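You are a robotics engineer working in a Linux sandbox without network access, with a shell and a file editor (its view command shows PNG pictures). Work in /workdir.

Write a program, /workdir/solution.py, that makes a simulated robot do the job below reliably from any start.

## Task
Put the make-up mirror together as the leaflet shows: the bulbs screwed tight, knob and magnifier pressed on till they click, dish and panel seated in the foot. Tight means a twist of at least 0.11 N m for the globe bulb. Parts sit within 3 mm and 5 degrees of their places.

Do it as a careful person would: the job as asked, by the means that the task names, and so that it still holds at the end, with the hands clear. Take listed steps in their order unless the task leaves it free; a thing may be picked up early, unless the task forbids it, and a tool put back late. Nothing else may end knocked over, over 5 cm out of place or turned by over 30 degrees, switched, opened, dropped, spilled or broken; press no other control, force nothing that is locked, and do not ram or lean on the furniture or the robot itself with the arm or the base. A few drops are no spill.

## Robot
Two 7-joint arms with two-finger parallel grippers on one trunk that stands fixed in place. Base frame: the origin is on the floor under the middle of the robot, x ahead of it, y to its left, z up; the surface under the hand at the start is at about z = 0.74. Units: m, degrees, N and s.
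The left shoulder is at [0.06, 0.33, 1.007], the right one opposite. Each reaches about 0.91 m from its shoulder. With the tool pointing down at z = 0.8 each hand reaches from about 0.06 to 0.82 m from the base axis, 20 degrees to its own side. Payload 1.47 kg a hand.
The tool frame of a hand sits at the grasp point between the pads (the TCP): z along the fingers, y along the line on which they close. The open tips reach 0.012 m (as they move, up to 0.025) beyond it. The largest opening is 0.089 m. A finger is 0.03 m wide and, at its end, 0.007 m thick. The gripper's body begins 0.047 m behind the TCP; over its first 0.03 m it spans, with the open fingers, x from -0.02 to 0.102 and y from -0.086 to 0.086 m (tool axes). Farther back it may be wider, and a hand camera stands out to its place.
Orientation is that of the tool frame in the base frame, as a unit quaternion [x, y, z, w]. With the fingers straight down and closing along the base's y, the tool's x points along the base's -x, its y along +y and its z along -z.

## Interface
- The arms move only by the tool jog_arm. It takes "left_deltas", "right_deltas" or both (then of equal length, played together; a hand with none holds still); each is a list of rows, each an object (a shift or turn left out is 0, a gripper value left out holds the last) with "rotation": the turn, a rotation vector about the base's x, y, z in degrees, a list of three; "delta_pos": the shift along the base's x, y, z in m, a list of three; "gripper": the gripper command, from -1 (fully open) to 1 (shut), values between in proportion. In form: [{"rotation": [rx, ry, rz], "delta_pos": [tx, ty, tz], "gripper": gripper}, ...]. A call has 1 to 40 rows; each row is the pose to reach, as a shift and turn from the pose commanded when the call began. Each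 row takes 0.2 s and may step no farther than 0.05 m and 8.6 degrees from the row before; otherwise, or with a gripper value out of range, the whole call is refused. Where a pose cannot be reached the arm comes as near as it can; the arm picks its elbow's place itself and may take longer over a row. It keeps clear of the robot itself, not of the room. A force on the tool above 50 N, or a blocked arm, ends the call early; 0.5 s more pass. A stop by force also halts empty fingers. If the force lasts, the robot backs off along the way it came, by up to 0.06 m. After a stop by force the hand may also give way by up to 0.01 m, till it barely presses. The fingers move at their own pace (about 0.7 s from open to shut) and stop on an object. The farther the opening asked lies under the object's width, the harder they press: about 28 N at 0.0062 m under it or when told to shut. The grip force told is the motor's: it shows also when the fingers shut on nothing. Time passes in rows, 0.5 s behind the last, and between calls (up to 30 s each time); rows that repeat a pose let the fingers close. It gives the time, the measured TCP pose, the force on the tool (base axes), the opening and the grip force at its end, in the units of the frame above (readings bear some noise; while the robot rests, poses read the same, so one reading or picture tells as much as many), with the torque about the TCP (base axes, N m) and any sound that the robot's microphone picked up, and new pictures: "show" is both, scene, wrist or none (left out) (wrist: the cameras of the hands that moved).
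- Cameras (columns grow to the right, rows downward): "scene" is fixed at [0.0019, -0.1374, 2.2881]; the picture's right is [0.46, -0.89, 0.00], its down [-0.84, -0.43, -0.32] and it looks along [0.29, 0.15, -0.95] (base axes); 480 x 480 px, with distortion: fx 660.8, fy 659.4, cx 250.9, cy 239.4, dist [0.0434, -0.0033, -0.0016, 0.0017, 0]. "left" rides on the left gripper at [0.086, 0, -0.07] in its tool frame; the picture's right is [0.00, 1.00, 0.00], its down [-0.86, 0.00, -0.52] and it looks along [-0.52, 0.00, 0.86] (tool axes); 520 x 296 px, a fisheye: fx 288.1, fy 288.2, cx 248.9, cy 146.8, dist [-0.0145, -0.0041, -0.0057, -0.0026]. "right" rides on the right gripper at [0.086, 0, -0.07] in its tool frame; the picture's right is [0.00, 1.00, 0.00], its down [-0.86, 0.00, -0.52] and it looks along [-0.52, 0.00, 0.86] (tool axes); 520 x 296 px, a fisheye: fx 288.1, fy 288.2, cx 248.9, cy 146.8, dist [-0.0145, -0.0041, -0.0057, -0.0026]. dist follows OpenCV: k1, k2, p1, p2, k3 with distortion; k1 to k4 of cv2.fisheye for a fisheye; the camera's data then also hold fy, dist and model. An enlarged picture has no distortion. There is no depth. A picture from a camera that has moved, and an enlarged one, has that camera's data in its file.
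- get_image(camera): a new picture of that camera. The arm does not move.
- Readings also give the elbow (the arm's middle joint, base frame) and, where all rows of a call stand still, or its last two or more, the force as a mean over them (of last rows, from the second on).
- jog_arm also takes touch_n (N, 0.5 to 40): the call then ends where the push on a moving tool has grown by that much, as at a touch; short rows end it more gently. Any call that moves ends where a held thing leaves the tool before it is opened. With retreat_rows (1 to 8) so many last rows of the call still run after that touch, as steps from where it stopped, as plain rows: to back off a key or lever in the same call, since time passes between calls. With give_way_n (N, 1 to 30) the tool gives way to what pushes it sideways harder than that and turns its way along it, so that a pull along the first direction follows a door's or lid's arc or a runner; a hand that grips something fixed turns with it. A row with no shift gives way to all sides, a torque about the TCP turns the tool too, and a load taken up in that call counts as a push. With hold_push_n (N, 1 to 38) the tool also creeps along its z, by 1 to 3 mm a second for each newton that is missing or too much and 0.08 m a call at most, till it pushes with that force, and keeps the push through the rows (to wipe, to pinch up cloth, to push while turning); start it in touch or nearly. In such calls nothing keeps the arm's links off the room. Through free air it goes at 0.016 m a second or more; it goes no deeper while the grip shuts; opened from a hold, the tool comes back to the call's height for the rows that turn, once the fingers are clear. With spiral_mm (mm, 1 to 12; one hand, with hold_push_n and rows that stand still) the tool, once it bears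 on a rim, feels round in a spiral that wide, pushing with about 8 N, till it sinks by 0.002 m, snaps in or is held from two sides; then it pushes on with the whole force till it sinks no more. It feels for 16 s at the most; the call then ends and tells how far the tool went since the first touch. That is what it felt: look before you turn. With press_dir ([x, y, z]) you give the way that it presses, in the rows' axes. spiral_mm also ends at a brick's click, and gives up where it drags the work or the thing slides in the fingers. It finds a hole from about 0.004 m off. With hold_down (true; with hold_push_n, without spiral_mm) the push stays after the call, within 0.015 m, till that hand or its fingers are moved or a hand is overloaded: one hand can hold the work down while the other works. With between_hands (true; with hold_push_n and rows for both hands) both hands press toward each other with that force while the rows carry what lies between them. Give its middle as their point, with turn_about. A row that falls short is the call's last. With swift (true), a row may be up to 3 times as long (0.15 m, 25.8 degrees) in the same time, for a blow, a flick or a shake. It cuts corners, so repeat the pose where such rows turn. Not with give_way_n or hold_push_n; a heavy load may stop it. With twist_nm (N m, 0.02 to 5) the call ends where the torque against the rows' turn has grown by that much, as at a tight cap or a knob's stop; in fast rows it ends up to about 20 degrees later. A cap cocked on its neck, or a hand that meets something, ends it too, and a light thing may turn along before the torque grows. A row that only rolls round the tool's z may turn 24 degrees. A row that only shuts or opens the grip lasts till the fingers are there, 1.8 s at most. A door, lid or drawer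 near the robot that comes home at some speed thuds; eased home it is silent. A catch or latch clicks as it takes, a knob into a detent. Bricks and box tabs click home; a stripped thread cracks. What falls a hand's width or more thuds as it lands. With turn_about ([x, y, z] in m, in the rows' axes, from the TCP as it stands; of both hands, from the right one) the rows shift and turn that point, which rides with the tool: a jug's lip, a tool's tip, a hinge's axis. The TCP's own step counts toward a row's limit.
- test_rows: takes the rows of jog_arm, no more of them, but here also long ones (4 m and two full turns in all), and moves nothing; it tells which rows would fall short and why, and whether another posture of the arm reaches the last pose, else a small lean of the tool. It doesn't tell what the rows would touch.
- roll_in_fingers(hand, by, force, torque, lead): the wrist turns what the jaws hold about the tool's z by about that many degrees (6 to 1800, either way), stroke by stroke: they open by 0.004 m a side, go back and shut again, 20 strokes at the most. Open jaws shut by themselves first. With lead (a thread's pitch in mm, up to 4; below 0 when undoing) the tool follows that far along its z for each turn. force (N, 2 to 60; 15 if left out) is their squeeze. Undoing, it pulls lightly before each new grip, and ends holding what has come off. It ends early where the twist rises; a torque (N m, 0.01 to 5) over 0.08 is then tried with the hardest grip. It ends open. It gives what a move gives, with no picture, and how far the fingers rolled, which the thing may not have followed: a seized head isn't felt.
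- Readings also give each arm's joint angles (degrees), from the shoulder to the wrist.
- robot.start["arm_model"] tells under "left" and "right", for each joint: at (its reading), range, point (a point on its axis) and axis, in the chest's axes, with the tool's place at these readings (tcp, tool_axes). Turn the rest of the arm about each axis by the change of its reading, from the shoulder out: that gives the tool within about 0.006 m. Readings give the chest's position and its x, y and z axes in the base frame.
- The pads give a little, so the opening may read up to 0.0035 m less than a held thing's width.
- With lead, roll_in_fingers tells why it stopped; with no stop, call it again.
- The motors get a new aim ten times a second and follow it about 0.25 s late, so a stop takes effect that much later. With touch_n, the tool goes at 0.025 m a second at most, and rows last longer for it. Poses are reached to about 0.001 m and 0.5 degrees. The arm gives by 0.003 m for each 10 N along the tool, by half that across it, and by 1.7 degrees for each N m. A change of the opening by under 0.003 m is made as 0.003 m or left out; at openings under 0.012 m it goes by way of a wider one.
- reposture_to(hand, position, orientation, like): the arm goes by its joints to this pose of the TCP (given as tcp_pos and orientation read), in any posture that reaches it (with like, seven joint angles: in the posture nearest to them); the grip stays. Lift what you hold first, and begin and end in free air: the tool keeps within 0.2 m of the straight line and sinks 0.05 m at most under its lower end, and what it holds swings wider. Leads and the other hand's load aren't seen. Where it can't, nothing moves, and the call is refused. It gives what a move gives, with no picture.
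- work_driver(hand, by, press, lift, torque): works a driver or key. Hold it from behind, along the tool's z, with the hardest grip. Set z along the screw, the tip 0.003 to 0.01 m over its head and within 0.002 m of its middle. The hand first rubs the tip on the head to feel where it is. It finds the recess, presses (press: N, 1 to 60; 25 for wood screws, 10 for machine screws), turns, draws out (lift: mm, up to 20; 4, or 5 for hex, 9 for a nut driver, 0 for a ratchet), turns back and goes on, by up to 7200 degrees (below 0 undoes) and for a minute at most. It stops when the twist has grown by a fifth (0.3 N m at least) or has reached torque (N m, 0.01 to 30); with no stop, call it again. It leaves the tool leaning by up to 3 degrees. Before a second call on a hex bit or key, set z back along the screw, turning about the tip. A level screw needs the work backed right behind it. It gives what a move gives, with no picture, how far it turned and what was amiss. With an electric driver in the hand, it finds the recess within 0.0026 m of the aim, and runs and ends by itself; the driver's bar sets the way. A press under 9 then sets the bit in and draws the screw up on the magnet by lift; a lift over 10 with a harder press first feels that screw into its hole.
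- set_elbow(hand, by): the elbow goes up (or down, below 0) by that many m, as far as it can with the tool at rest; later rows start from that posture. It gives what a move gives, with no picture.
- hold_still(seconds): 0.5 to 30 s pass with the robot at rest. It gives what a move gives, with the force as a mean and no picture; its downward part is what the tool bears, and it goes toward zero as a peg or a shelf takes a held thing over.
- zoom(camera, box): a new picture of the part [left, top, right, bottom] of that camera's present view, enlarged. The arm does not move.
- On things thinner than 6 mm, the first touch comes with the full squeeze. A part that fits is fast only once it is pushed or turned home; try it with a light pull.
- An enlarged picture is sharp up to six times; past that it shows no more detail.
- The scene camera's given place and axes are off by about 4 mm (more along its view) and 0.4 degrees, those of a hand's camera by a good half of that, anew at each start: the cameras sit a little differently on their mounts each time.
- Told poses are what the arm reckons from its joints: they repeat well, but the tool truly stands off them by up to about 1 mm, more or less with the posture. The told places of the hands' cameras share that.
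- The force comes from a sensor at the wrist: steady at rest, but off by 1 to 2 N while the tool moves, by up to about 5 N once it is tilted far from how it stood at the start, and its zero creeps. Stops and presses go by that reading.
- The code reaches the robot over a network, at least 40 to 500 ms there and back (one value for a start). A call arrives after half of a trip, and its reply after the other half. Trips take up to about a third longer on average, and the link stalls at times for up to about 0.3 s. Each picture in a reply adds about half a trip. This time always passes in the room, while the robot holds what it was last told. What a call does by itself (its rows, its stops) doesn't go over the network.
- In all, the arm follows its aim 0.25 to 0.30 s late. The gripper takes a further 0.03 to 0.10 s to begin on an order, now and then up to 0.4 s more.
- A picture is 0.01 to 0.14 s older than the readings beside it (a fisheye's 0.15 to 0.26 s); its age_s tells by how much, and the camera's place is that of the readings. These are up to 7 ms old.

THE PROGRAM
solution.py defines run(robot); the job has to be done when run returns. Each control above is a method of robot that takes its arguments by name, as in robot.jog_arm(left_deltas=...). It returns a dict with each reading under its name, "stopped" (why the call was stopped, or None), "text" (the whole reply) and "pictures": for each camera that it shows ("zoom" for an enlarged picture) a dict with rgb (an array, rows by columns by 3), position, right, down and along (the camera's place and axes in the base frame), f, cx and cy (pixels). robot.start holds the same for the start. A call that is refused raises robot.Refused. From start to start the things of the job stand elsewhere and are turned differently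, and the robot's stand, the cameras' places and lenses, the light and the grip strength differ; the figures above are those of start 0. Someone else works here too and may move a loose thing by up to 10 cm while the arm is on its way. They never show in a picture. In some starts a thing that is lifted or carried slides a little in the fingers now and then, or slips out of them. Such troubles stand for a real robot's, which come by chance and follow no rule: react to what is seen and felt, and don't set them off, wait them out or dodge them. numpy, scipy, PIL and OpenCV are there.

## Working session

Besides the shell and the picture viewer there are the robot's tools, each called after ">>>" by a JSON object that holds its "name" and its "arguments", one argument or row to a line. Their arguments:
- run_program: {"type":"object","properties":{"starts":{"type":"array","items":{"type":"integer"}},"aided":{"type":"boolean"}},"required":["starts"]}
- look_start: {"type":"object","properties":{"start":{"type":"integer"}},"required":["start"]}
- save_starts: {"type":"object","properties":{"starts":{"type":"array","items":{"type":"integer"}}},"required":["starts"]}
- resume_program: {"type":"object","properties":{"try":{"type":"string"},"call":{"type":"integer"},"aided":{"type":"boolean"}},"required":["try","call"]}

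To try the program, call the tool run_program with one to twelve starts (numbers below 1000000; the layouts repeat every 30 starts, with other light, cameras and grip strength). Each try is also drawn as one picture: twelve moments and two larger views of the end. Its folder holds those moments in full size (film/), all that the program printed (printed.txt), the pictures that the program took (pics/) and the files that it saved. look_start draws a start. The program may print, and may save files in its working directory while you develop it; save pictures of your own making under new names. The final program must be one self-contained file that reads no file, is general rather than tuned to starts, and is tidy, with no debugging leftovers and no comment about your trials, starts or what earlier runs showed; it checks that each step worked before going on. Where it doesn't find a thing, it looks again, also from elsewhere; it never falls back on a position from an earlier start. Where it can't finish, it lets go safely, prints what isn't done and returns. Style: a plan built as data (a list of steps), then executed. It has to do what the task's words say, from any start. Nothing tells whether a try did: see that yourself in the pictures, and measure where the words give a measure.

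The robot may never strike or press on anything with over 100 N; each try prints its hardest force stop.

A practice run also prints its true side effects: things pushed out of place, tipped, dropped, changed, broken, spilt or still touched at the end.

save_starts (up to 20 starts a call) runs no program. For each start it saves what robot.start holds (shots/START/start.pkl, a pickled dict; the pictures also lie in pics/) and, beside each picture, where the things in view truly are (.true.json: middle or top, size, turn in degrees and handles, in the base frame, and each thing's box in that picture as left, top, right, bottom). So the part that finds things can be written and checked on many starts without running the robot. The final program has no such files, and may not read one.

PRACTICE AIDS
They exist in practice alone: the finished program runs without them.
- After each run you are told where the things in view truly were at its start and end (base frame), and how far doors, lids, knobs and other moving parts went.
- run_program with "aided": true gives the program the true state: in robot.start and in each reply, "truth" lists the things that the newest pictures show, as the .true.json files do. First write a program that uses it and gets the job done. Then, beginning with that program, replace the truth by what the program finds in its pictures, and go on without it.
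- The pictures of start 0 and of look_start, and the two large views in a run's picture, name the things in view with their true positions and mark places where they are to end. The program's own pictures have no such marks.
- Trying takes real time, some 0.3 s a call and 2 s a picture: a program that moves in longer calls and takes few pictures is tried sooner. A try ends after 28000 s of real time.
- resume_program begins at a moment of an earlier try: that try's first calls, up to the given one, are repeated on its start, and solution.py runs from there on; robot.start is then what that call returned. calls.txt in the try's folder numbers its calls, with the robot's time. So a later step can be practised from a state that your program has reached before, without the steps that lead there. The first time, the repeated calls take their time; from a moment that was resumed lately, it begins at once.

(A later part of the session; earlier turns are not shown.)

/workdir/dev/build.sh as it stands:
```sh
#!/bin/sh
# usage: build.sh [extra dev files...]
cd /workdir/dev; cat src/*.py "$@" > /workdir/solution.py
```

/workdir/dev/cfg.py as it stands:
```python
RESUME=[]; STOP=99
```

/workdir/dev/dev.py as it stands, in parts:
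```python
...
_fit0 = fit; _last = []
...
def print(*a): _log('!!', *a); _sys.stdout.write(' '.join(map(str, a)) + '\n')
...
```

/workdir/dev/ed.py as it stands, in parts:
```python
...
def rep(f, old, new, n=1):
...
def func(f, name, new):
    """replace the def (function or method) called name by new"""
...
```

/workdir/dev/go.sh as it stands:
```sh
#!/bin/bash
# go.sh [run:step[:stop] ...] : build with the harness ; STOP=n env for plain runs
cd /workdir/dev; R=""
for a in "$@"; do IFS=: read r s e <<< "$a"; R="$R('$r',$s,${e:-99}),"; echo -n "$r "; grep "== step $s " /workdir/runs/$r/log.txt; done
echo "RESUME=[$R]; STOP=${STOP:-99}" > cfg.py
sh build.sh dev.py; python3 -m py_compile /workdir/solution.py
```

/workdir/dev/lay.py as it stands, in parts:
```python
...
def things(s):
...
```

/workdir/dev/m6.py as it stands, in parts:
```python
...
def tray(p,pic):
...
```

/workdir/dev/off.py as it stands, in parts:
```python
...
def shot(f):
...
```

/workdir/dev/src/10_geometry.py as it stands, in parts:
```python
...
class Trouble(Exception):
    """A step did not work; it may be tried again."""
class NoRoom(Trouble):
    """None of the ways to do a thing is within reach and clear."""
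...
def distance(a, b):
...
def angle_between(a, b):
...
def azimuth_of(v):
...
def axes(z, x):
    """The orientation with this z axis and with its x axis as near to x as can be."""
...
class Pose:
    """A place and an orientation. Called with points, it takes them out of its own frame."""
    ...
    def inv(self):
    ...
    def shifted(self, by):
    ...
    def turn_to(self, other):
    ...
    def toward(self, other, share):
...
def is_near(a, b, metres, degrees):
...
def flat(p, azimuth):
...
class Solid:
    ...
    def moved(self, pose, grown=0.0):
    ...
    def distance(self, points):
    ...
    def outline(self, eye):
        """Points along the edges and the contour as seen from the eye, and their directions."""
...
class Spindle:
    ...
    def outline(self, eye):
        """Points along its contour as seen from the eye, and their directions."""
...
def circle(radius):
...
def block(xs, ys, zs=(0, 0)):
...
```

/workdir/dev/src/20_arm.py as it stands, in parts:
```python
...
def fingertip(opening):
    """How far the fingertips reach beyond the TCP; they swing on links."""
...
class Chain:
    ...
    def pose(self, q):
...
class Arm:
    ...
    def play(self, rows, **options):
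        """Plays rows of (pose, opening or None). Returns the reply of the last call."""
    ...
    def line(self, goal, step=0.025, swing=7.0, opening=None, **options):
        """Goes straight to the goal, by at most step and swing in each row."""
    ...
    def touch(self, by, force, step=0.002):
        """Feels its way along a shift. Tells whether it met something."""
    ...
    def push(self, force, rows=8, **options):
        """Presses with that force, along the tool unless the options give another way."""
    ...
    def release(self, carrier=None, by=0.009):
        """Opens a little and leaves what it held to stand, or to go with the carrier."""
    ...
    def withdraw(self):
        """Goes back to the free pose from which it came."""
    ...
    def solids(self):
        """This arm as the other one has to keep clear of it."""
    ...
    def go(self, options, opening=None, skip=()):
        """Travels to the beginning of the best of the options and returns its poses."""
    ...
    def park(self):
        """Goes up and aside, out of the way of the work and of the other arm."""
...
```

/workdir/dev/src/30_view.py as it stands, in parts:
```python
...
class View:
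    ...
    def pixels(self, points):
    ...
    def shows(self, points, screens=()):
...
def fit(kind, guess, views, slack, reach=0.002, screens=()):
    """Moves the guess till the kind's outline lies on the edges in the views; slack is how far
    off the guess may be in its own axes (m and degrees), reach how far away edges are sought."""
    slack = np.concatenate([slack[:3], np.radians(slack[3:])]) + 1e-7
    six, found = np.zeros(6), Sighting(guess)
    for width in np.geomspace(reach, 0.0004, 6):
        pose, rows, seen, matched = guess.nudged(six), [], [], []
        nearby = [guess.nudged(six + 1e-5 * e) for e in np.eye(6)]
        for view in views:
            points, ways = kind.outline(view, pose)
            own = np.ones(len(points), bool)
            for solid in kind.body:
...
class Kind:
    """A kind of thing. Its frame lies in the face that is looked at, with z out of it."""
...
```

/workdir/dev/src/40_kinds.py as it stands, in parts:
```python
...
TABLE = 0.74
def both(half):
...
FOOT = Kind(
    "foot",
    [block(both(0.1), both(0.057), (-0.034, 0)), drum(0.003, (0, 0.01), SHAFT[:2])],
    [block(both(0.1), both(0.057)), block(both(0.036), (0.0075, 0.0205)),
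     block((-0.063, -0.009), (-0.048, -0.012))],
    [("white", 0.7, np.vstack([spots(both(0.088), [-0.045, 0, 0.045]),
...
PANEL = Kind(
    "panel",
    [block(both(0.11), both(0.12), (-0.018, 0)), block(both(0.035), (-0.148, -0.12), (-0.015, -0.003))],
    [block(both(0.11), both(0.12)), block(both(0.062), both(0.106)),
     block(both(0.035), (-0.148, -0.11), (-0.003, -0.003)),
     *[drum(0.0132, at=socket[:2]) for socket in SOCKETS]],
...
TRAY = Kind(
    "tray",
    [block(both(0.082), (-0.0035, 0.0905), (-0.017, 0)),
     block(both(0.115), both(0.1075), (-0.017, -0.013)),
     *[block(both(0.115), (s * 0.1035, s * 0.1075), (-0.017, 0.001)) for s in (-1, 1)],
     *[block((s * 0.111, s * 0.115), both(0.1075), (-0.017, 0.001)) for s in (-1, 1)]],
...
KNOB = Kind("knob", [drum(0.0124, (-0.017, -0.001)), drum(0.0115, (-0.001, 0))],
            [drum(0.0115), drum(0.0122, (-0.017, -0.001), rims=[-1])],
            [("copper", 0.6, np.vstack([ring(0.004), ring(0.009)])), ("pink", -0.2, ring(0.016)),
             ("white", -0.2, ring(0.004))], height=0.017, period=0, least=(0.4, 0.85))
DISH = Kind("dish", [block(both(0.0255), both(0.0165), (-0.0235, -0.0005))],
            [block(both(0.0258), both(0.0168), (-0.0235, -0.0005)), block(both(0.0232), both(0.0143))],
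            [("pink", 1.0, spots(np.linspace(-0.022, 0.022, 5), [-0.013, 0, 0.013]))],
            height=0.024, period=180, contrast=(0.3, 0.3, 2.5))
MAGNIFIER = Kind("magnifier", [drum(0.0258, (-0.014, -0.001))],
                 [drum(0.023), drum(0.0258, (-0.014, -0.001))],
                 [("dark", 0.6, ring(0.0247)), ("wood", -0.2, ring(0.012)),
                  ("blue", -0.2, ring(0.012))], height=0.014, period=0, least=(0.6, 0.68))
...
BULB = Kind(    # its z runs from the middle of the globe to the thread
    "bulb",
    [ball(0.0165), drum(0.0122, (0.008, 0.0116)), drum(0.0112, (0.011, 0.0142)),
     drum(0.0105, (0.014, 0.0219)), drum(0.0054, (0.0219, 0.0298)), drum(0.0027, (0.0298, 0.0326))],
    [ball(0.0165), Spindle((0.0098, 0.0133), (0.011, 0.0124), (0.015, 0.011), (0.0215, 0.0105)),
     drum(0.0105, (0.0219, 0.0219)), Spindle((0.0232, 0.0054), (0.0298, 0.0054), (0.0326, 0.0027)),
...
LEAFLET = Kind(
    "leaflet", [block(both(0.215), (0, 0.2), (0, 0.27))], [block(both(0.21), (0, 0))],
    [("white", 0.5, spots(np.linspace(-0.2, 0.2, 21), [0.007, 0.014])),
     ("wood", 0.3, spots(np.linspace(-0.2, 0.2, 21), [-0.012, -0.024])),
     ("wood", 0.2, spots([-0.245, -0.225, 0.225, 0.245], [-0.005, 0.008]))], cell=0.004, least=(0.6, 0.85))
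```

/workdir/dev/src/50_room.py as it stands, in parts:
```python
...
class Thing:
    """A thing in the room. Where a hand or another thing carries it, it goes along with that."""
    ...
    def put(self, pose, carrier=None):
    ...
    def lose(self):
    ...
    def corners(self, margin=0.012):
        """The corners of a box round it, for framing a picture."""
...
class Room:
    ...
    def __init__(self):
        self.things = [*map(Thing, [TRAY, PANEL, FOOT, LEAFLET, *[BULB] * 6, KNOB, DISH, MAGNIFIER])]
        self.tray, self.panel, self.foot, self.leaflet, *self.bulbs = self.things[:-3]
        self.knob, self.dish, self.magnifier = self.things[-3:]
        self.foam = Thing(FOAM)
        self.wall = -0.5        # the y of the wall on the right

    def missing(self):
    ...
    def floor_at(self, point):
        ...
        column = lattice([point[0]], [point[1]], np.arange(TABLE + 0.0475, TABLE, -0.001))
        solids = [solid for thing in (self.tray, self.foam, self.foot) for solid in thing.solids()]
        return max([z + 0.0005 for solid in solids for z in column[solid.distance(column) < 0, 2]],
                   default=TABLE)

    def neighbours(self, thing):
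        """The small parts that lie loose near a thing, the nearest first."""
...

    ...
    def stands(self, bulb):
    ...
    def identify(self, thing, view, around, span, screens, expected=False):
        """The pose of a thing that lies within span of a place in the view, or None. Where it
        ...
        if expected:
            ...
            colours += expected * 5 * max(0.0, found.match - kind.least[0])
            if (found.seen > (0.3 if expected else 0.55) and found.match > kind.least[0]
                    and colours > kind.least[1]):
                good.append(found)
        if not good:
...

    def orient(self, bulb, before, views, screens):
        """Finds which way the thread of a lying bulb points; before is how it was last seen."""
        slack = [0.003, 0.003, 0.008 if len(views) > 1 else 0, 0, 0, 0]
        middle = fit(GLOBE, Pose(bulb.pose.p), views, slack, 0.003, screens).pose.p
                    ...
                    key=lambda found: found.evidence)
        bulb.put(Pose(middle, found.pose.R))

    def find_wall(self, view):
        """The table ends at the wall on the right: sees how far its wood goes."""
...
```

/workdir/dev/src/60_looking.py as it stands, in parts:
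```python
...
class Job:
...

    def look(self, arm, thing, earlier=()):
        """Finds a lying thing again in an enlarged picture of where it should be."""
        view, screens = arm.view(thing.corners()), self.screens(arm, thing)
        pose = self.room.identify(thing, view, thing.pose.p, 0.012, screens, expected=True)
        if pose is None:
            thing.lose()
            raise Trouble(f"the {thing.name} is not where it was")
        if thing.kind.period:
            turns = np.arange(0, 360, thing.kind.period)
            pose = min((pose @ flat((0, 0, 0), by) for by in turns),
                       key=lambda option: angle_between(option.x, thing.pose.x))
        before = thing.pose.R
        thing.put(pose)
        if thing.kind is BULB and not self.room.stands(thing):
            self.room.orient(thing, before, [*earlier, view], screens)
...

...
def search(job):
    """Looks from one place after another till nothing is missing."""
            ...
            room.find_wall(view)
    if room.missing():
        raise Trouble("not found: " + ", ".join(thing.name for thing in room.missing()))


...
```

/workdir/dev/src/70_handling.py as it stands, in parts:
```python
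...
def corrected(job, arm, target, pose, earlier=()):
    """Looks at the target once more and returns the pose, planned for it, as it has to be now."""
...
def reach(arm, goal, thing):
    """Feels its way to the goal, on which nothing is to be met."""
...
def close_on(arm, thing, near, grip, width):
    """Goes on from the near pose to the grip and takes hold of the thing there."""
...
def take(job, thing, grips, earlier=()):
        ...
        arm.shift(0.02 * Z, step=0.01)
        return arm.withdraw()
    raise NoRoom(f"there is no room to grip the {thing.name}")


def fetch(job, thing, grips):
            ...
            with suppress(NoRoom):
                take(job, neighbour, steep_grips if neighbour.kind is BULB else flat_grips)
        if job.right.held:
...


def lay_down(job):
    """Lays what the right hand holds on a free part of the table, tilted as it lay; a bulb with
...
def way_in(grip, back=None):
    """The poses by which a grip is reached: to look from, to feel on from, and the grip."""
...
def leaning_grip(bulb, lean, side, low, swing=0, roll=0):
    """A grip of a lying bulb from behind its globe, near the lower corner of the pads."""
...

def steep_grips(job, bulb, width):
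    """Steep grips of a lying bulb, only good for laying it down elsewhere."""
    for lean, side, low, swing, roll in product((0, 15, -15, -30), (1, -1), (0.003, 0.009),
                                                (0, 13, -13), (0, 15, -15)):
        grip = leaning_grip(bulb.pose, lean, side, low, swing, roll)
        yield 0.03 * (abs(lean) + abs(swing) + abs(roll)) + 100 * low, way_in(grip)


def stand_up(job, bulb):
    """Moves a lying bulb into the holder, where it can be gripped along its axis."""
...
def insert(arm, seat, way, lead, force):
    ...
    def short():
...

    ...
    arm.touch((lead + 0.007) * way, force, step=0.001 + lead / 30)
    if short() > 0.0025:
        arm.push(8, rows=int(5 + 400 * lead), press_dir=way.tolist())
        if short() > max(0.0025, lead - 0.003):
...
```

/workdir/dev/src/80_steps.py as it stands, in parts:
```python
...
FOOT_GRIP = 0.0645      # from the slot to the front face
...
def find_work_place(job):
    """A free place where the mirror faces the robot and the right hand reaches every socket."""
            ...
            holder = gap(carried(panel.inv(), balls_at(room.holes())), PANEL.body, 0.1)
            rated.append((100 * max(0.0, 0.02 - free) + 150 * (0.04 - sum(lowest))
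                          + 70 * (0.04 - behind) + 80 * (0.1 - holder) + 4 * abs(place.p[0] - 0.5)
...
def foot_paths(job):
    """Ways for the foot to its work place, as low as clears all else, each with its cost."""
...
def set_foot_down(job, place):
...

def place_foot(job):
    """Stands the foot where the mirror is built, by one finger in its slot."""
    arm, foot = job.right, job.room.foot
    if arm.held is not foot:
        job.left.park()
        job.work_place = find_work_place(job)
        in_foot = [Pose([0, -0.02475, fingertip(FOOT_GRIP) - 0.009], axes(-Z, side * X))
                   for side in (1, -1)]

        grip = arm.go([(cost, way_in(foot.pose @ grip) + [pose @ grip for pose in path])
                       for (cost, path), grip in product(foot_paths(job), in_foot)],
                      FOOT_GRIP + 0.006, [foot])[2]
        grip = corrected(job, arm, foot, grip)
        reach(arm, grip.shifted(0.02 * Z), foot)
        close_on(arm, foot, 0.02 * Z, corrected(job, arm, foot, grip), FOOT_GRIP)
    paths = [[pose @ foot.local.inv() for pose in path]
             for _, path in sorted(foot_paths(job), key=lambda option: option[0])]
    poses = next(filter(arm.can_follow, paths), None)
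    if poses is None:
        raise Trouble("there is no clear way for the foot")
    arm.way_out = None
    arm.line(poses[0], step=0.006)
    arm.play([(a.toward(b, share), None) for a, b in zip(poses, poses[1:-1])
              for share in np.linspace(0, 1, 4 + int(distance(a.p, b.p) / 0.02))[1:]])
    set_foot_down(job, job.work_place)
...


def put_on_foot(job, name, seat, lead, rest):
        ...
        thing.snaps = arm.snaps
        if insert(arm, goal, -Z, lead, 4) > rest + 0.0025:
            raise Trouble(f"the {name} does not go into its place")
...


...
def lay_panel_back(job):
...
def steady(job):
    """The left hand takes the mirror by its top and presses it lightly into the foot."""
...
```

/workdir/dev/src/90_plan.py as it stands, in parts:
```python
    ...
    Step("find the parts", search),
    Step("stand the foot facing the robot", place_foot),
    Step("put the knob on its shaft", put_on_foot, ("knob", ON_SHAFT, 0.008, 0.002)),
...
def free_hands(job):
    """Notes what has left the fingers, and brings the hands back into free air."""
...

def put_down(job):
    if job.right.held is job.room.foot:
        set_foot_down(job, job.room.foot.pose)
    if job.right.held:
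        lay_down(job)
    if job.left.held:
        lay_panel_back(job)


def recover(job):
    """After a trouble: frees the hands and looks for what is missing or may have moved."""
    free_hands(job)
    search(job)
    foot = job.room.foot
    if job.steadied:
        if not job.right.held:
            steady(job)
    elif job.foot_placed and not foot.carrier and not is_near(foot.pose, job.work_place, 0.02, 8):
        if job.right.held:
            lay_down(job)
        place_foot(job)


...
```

View /workdir/dev/m.png

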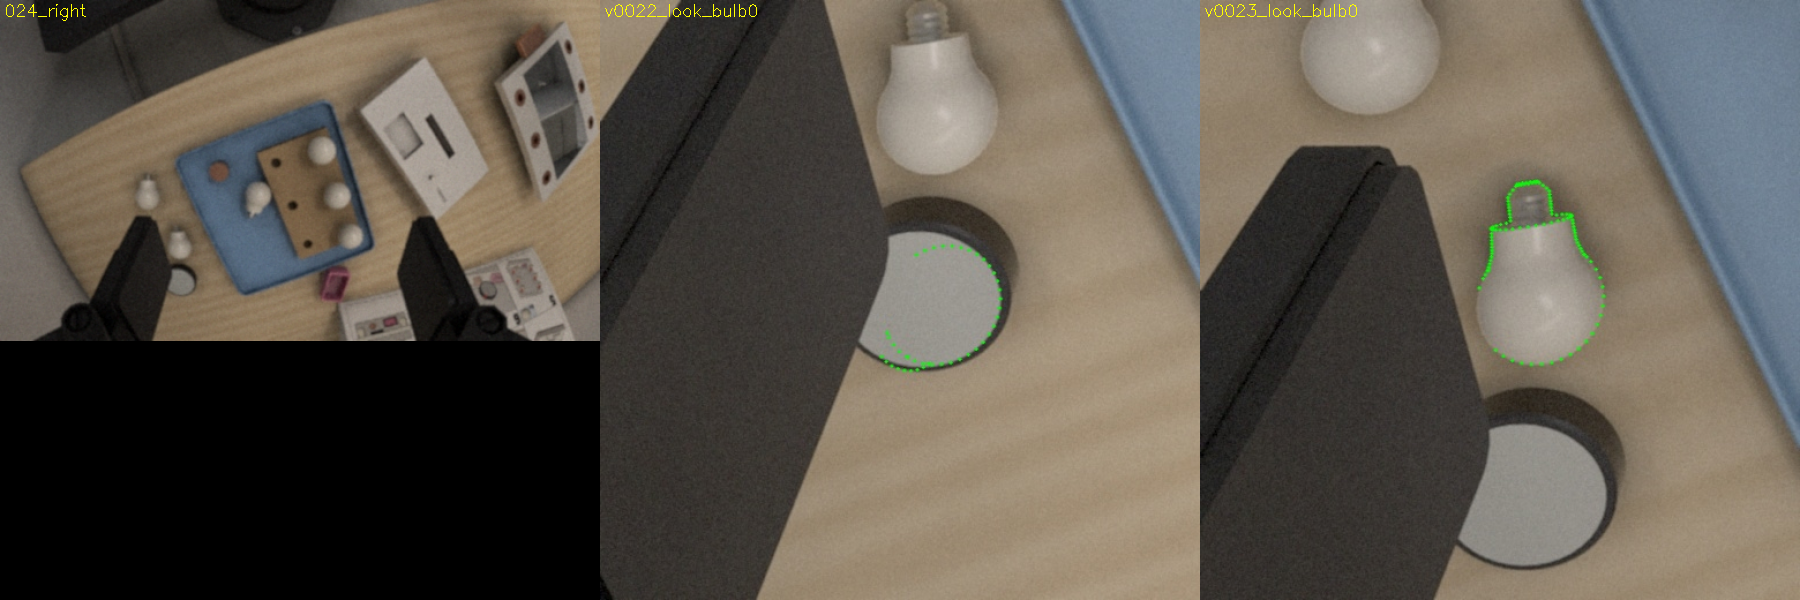

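```bash
cd /workdir/dev && cat > t15.py <<'EOF'
from off import *
ims=[]
for r in ('028_start10','028_start3','028_start9'):
    f=sorted(glob.glob(f'/workdir/runs/{r}/p*_measure_dish.pkl'))[0]
    vs,b,a,d=shot(f); v=vs[0]
    im=(255*(v.rgb[...,::-1]/255)**.6).astype(np.uint8); s=640/im.shape[0]; im=cv2.resize(im,None,fx=s,fy=s,interpolation=cv2.INTER_CUBIC)
    P,T=DISH.outline(v,b); P=b(P); P=P[v.shows(P,[x.moved(b) for x in DISH.body])]
    for p in v.pixels(P): cv2.circle(im,(int((p[0]+.5)*s*16),int((p[1]+.5)*s*16)),20,(0,255,0),-1,cv2.LINE_AA,4)
    ims.append(im[:640,:640])
cv2.imwrite('/workdir/dev/m.png',np.hstack(ims))
EOF
python3 t15.py
```

```text
(no output)
```

View /workdir/dev/m.png

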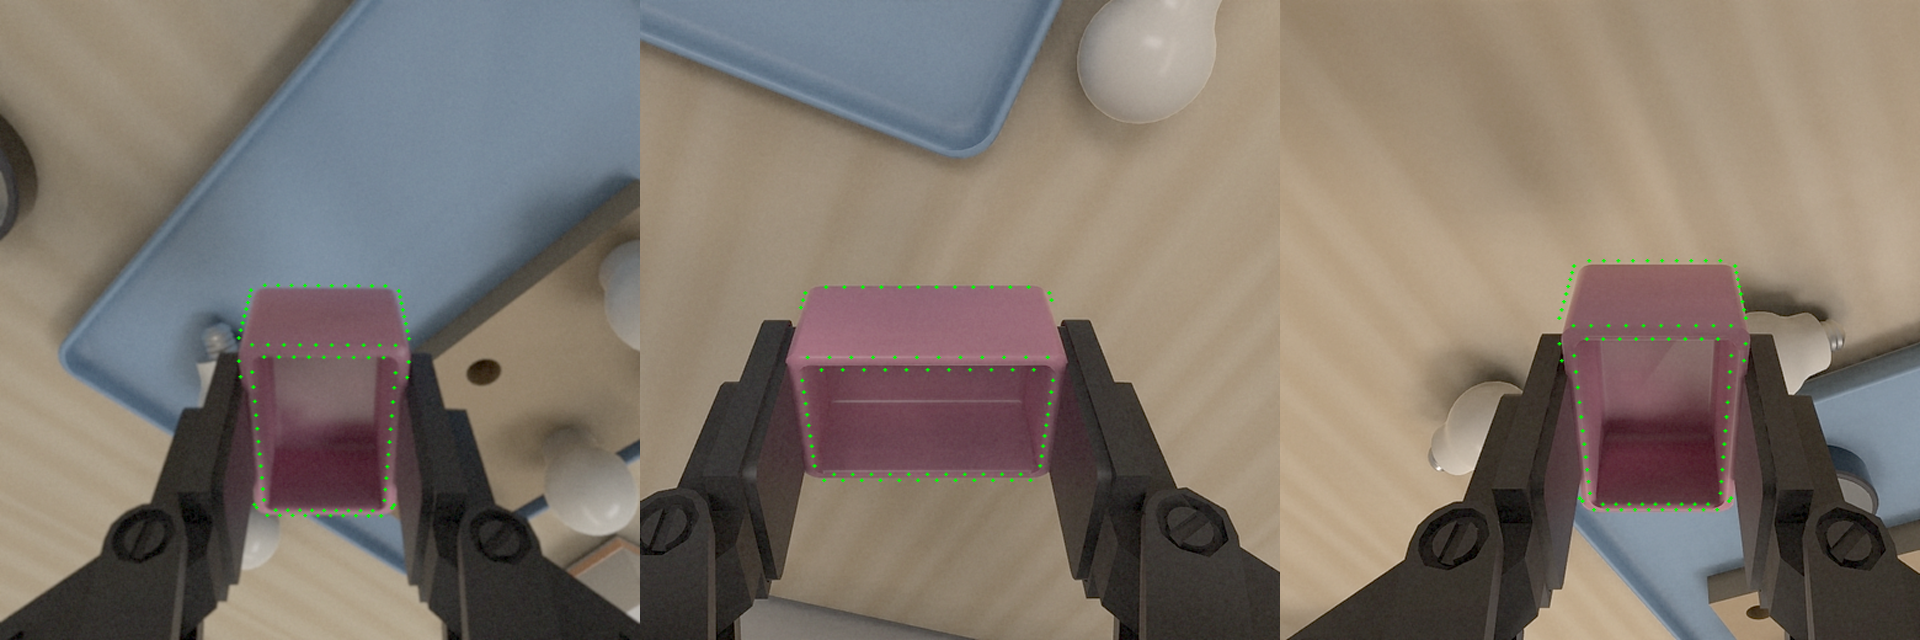

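```bash
cd /workdir/dev && cat > t16.py <<'EOF'
from off import *
import dataclasses
S=[]
for r in sorted(glob.glob('/workdir/runs/02[478]_start*')):
    f=sorted(glob.glob(r+'/p*_measure_dish.pkl'))
    if f: S.append((r[-7:],*shot(f[0])[:2]))
def test(a,b,t,u,ia,ib,iz,verbose=False):
    K=dataclasses.replace(DISH,marks=[block(both(a),both(b),(u,t)),block(both(ia),both(ib),(iz,iz))],body=[block(both(a-.0003),both(b-.0003),(u,t))])
    out=[]
    for n,vs,p in S:
        f=_fit0(K,p,vs,[0.003,0.003,0.003,4,4,2],0.002); R=vs[0].tool.R.T
        out.append([*(1000*R@(f.pose.p-p.p)),*(R@p.turn_to(f.pose)),f.match])
        if verbose: print(n,np.round(out[-1],2))
    out=np.array(out); print(np.round(np.array([a,b,t,u,ia,ib,iz])*1e3,1),'mean',out.mean(0).round(2),'sd',out.std(0).round(2))
test(.0258,.0168,-.0005,-.0235,.0232,.0143,0,True)
test(.0254,.0164,-.0006,-.0234,.0232,.0143,0)
test(.0254,.0164,-.0006,-.0234,.0232,.0143,-.0006)
test(.0254,.0164,-.0006,-.0234,.0235,.0145,-.0006)
test(.0254,.0164,-.0006,-.0234,.0238,.0148,-.0006)
test(.0252,.0162,-.0008,-.0232,.0235,.0145,-.0005)
test(.0255,.0165,-.0008,-.0228,.0235,.0145,-.0005)
test(.0255,.0165,-.0005,-.0235,.0235,.0145,0)
EOF
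python3 t16.py
```

```text
Traceback (most recent call last):
  File "/workdir/dev/t16.py", line 15, in <module>
    test(.0258,.0168,-.0005,-.0235,.0232,.0143,0,True)
    ~~~~^^^^^^^^^^^^^^^^^^^^^^^^^^^^^^^^^^^^^^^^^^^^^^
  File "/workdir/dev/t16.py", line 11, in test
    f=_fit0(K,p,vs,[0.003,0.003,0.003,4,4,2],0.002); R=vs[0].tool.R.T
      ^^^^^
NameError: name '_fit0' is not defined
```

```bash
cd /workdir/dev && sed -i 's/_fit0/fit/' t16.py && python3 t16.py
```

```text
_start1 [-0.02 -0.46  0.54 -0.01 -0.58 -0.57  0.71]
_start2 [-0.43 -0.09  0.93  0.24 -2.1  -0.35  0.64]
_start3 [-0.32 -0.75 -1.35  0.5   4.76  0.27  0.67]
_start4 [-2.37 -0.1   1.2   1.15  1.11  1.64  0.54]
_start1 [-0.59 -0.87  1.46  0.06 -1.06  0.15  0.65]
_start2 [-0.55 -0.57  1.6  -0.04 -1.82  0.02  0.67]
_start3 [ 0.06  1.33 -1.21 -1.25  3.54 -0.95  0.55]
_start4 [-1.18  0.15  1.6  -0.34 -1.19 -0.35  0.66]
_start6 [ 0.51  0.08 -0.14  0.29  2.04  0.41  0.66]
start10 [-1.79  0.27  2.03 -0.14 -1.37 -0.2   0.62]
start11 [-1.55 -0.19 -0.13 -0.08  2.71 -0.18  0.48]
start12 [-1.72  0.16  1.67 -0.21 -1.52 -0.52  0.57]
_start2 [-0.75 -0.15  1.19 -0.24 -1.74  0.13  0.67]
_start3 [-0.07 -1.08 -0.77  0.34  4.23  0.31  0.6 ]
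_start8 [-2.03  0.11  1.03  0.07  1.88  0.24  0.57]
_start9 [-1.74  0.76  1.41  0.08 -1.78 -0.    0.56]
[ 25.8  16.8  -0.5 -23.5  23.2  14.3   0. ] mean [-0.91 -0.09  0.69  0.03  0.45  0.    0.61] sd [0.84 0.58 1.05 0.48 2.33 0.56 0.06]
[ 25.4  16.4  -0.6 -23.4  23.2  14.3   0. ] mean [ 0.47  0.03 -1.03  0.19  1.32  0.09  0.58] sd [0.74 0.56 0.91 0.75 1.96 0.64 0.07]
[ 25.4  16.4  -0.6 -23.4  23.2  14.3  -0.6] mean [ 0.59  0.06 -0.93  0.15  0.68  0.07  0.62] sd [0.73 0.6  0.8  0.68 1.79 0.78 0.05]
[ 25.4  16.4  -0.6 -23.4  23.5  14.5  -0.6] mean [ 0.61  0.03 -0.98 -0.06  0.89 -0.14  0.62] sd [0.65 0.65 0.73 0.82 1.64 0.97 0.06]
[ 25.4  16.4  -0.6 -23.4  23.8  14.8  -0.6] mean [ 0.72  0.11 -1.24  0.21  1.33 -0.03  0.61] sd [0.67 0.65 0.67 0.93 1.4  1.24 0.08]
[ 25.2  16.2  -0.8 -23.2  23.5  14.5  -0.5] mean [ 1.54  0.28 -1.94  0.26  0.49 -0.19  0.6 ] sd [0.7  0.65 0.61 1.03 1.23 1.16 0.07]
[ 25.5  16.5  -0.8 -22.8  23.5  14.5  -0.5] mean [ 1.1   0.16 -1.33 -0.18  0.63 -0.34  0.61] sd [0.86 0.65 0.89 0.82 1.47 0.87 0.07]
[ 25.5  16.5  -0.5 -23.5  23.5  14.5   0. ] mean [ 0.1  -0.04 -0.41  0.26  0.83  0.29  0.57] sd [0.69 0.54 0.81 0.92 1.8  0.72 0.08]
```

```bash
cd /workdir/dev && python3 - <<'EOF'
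from ed import *
rep('40','''DISH = Kind("dish", [block(both(0.0255), both(0.0165), (-0.0235, -0.0005))],
            [block(both(0.0258), both(0.0168), (-0.0235, -0.0005)), block(both(0.0232), both(0.0143))],
''','''DISH = Kind("dish", [block(both(0.0255), both(0.0165), (-0.0235, -0.0006))],
            [block(both(0.02555), both(0.01655), (-0.0235, -0.0006)),
             block(both(0.0234), both(0.0145), (-0.0006, -0.0006))],
''')
rep('40','period=180, contrast','period=180, least=(0.45, 0.85), contrast')
rep('30','np.geomspace(reach, 0.0004, 6)','np.geomspace(reach, max(0.0004, kind.cell / 5), 6)')
rep('50','''        self.things = [*map(Thing, [TRAY, PANEL, FOOT, LEAFLET, *[BULB] * 6, KNOB, DISH, MAGNIFIER])]
        self.tray, self.panel, self.foot, self.leaflet, *self.bulbs = self.things[:-3]
        self.knob, self.dish, self.magnifier = self.things[-3:]
''','''        kinds = TRAY, PANEL, FOOT, LEAFLET, KNOB, DISH, MAGNIFIER, *[BULB] * 6
        self.things = [Thing(kind) for kind in kinds]
        self.tray, self.panel, self.foot, self.leaflet = self.things[:4]
        self.knob, self.dish, self.magnifier, *self.bulbs = self.things[4:]
''')
rep('50','''        solids = [solid for thing in (self.tray, self.foam, self.foot) for solid in thing.solids()]
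''','''        solids = self.tray.solids()[:2] + self.foam.solids() + self.foot.solids()[:1]
''')
func('50','neighbours','''    def loose(self):
        """The small parts that lie about."""
        return [thing for thing in self.things if thing.kind.small
                and not (thing.lost or thing.carrier or self.stands(thing))]

    def neighbours(self, thing):
        """The small parts that lie near a thing, the nearest first."""
        near = {other: distance(other.pose.p, thing.pose.p) for other in self.loose()}
        return [other for other in sorted(near, key=near.get) if 0 < near[other] < 0.1]
''')
rep('50','''            if (found.seen > (0.3 if expected else 0.55) and found.match > kind.least[0]
                    and colours > kind.least[1]):
''','''            if (found.seen > (0.3 if expected else 0.55) and colours > kind.least[1]
                    and found.match > kind.least[0] * (0.85 if expected else 1)):
''')
rep('50','''        """Finds which way the thread of a lying bulb points; before is how it was last seen."""
''','''        """Finds which way the thread of a lying bulb points, and tells whether it is a bulb at
        all; before is how it was last seen."""
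''')
rep('50','''        bulb.put(Pose(middle, found.pose.R))
''','''        bulb.put(Pose(middle, found.pose.R))
        return found.match > 0.55
''')
func('60','look','''    def look(self, arm, thing, earlier=()):
        """Finds a lying thing again in an enlarged picture of where it should be."""
        view, screens, before = arm.view(thing.corners()), self.screens(arm, thing), thing.pose
        pose = self.room.identify(thing, view, before.p, 0.012, screens, expected=True)
        if pose:
            turns = np.arange(0, 360, thing.kind.period or 360)
            thing.put(min((pose @ flat((0, 0, 0), by) for by in turns),
                          key=lambda option: angle_between(option.x, before.x)))
        if not pose or thing.kind is BULB and not (
                self.room.stands(thing) or self.room.orient(thing, before.R, [*earlier, view], screens)):
            thing.lose()
            raise Trouble(f"the {thing.name} is not where it was")
        return view
''')
rep('60','''    if room.missing():
        raise Trouble("not found: " + ", ".join(thing.name for thing in room.missing()))
''','''    names = [thing.name for thing in room.missing()]
    if names:
        for thing in room.loose():      # one of them may have been taken for another
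            thing.lose()
        raise Trouble("not found: " + ", ".join(names))
''')
func('70','steep_grips','''def steep_grips(job, bulb, width):
    """Steep grips of a lying bulb, only good for laying it down elsewhere. Rolled and shallow,
    they keep one finger above a rim beside the bulb."""
    for lean, side, low, swing, roll, less in product(
            (0, 15, -15, -30), (1, -1), (0.003, 0.009), (0, 13, -13), (0, 15, -15, 24, -24), (0, 1)):
        grip = leaning_grip(bulb.pose, lean, side, low, swing, roll)
        grip = grip.shifted(-less * (0.007 - low / 2) * grip.z)
        yield 0.03 * (abs(lean) + abs(swing) + abs(roll)) + 100 * low + 2 * less, way_in(grip)
''')
rep('70','''    if short() > 0.0025:
        arm.push(8''','''    if short() > 0.0015:
        arm.push(8''')
rep('80','''            rated.append((100 * max(0.0, 0.02 - free) +''','''            rated.append((100 * max(0.0, 0.025 - free) +''')
func('80','set_foot_down','''def set_foot_down(arm, place):
    foot = arm.held
    place = flat([*place.p[:2], TABLE + FOOT.height], azimuth_of(place.x))
    arm.line(place.shifted(0.006 * Z) @ foot.local.inv(), step=0.006)
    arm.touch(-0.011 * Z, 8, step=0.001)
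    arm.way_out = arm.pose.shifted(0.08 * Z)
    arm.release(by=0.006)
    foot.put(place)
    arm.withdraw()


def grip_foot(job):
    """Takes the foot by one finger in its slot, with a free hand that can carry it all the way."""
    foot = job.room.foot
    job.work_place = find_work_place(job)
    in_foot = [Pose([0, -0.02475, fingertip(FOOT_GRIP) - 0.009], axes(-Z, side * X))
               for side in (1, -1)]
    options = [(cost, way_in(foot.pose @ grip) + [pose @ grip for pose in path])
               for (cost, path), grip in product(foot_paths(job), in_foot)]
    for arm in (job.left, job.right):
        if not arm.held:
            arm.other.park()
            with suppress(NoRoom):
                grip = corrected(job, arm, foot, arm.go(options, FOOT_GRIP + 0.006, [foot])[2])
                reach(arm, grip.shifted(0.02 * Z), foot)
                return close_on(arm, foot, 0.02 * Z, corrected(job, arm, foot, grip), FOOT_GRIP)
    raise NoRoom("no hand can carry the foot")
''')
func('80','place_foot','''def place_foot(job):
    """Stands the foot where the mirror is built."""
    foot = job.room.foot
    if not foot.carrier:
        grip_foot(job)
    arm = foot.carrier
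    paths = [[pose @ foot.local.inv() for pose in path]
             for _, path in sorted(foot_paths(job), key=lambda option: option[0])]
    poses = next(filter(arm.can_follow, paths), None)
    if poses is None:
        set_foot_down(arm, foot.pose)
        raise Trouble("there is no clear way for the foot")
    arm.way_out = None
    arm.line(poses[0], step=0.006)
    arm.play([(a.toward(b, share), None) for a, b in zip(poses, poses[1:-1])
              for share in np.linspace(0, 1, 4 + int(distance(a.p, b.p) / 0.02))[1:]])
    set_foot_down(arm, job.work_place)
    job.look(arm, foot)
    if not is_near(foot.pose, job.work_place, 0.008, 5):
        raise Trouble("the foot is not at its work place")
    job.foot_placed = True
    if arm is job.left:
        arm.park()
''')
rep('80','> rest + 0.0025:','> rest + 0.003:')
rep('80','''            arm.withdraw()
            bulb.put(bulb_grip''','''            arm.withdraw()
            if bulb.turned < 700:
                raise Trouble("the bulb jams before it is home")
            bulb.put(bulb_grip''')
func('90','put_down','''def put_down(job):
    for arm in (job.right, job.left):
        if arm.held is job.room.foot:
            set_foot_down(arm, arm.held.pose)
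        elif arm.held is job.room.panel:
            lay_panel_back(job)
        elif arm.held:
            lay_down(job)
''')
func('90','recover','''def recover(job):
    """After a trouble: frees the hands and looks for what is missing or may have moved."""
    free_hands(job)
    search(job)
    foot = job.room.foot
    if job.steadied:
        if not job.right.held:
            steady(job)
    elif job.foot_placed and foot.carrier is not job.room.panel:
        if foot.carrier or not is_near(foot.pose, job.work_place, 0.02, 8):
            place_foot(job)
''')
EOF
./go.sh; cat t12.py; ls /workdir/shots | tr '\n' ' '; ls /workdir/runs | tr '\n' ' '
```

```text
from off import *
for s in map(int,sys.argv[1:]):
    run=sorted(glob.glob(f'/workdir/runs/*_start{s}/state1.pkl'))[-1].split('/')[-2]
    job=load(run,1); job.right.chain.low[3]=np.radians(25)
    job.left.q=np.radians([-11,-32,-16,127,-8,85,-158]); job.left.pose=job.left.chain.pose(job.left.q)
    t=time.time()
    try: w=find_work_place(job); print(s,w.p,round(azimuth_of(w.x)),'tray',job.room.tray.pose.p[:2],f'{time.time()-t:.1f}s')
    except Trouble as e: print(s,e)
0 1 10 11 12 13 14 15 16 17 18 19 2 3 4 5 6 7 8 9 002_start1 003_start0 004_start0 005_start0 006_start0 007_start0 008_start0 009_start0 010_start0 011_start0 012_start0 013_start0 014_start0 015_start0 016_start0 016_start1 016_start2 016_start3 016_start4 016_start5 016_start6 016_start7 016_start8 016_start9 017_start10 017_start11 017_start12 017_start13 017_start14 017_start15 017_start16 017_start17 017_start18 017_start19 018_start1 018_start14 018_start4 018_start5 018_start9 019_start0 020_start0 021_start0 022_start0 023_start0 024_start1 024_start2 024_start3 024_start4 025_start1 026_start4 027_start1 027_start2 027_start3 027_start4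 027_start5 027_start6 028_start10 028_start11 028_start12 028_start13 028_start2 028_start3 028_start5 028_start7 028_start8 028_start9 
```

```bash
cd /workdir/dev; ls; wc -l src/*.py; cat go.sh; cat build.sh
```

```text
L.sh
base.py
build.sh
cal.py
cal2.py
cfg.py
dev.py
dims.py
dims2.py
ed.py
fake.py
go.sh
ik1.py
kin.py
last.sh
lay.py
leaf.png
lens.pkl
m.png
m1.py
m2.png
m2.py
m3.py
m4.py
m5.py
m6.py
meas.py
mont.py
off.py
ov.py
sheet.py
sheet0.png
sheet12.png
show.py
src
t1.py
t10.py
t11.py
t12.py
t13.py
t14.py
t15.py
t16.py
t2.py
t3.py
t4.py
t5.py
t6.py
t7.py
t8.py
t9.py
vis.py
x_close.py
x_collect.py
z.png
  232 src/10_geometry.py
  480 src/20_arm.py
  253 src/30_view.py
   88 src/40_kinds.py
  165 src/50_room.py
  161 src/60_looking.py
  199 src/70_handling.py
  424 src/80_steps.py
   93 src/90_plan.py
 2095 total
#!/bin/bash
# go.sh [run:step[:stop] ...] : build with the harness ; STOP=n env for plain runs
cd /workdir/dev; R=""
for a in "$@"; do IFS=: read r s e <<< "$a"; R="$R('$r',$s,${e:-99}),"; echo -n "$r "; grep "== step $s " /workdir/runs/$r/log.txt; done
echo "RESUME=[$R]; STOP=${STOP:-99}" > cfg.py
sh build.sh dev.py; python3 -m py_compile /workdir/solution.py
#!/bin/sh
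# usage: build.sh [extra dev files...]
cd /workdir/dev; cat src/*.py "$@" > /workdir/solution.py
```

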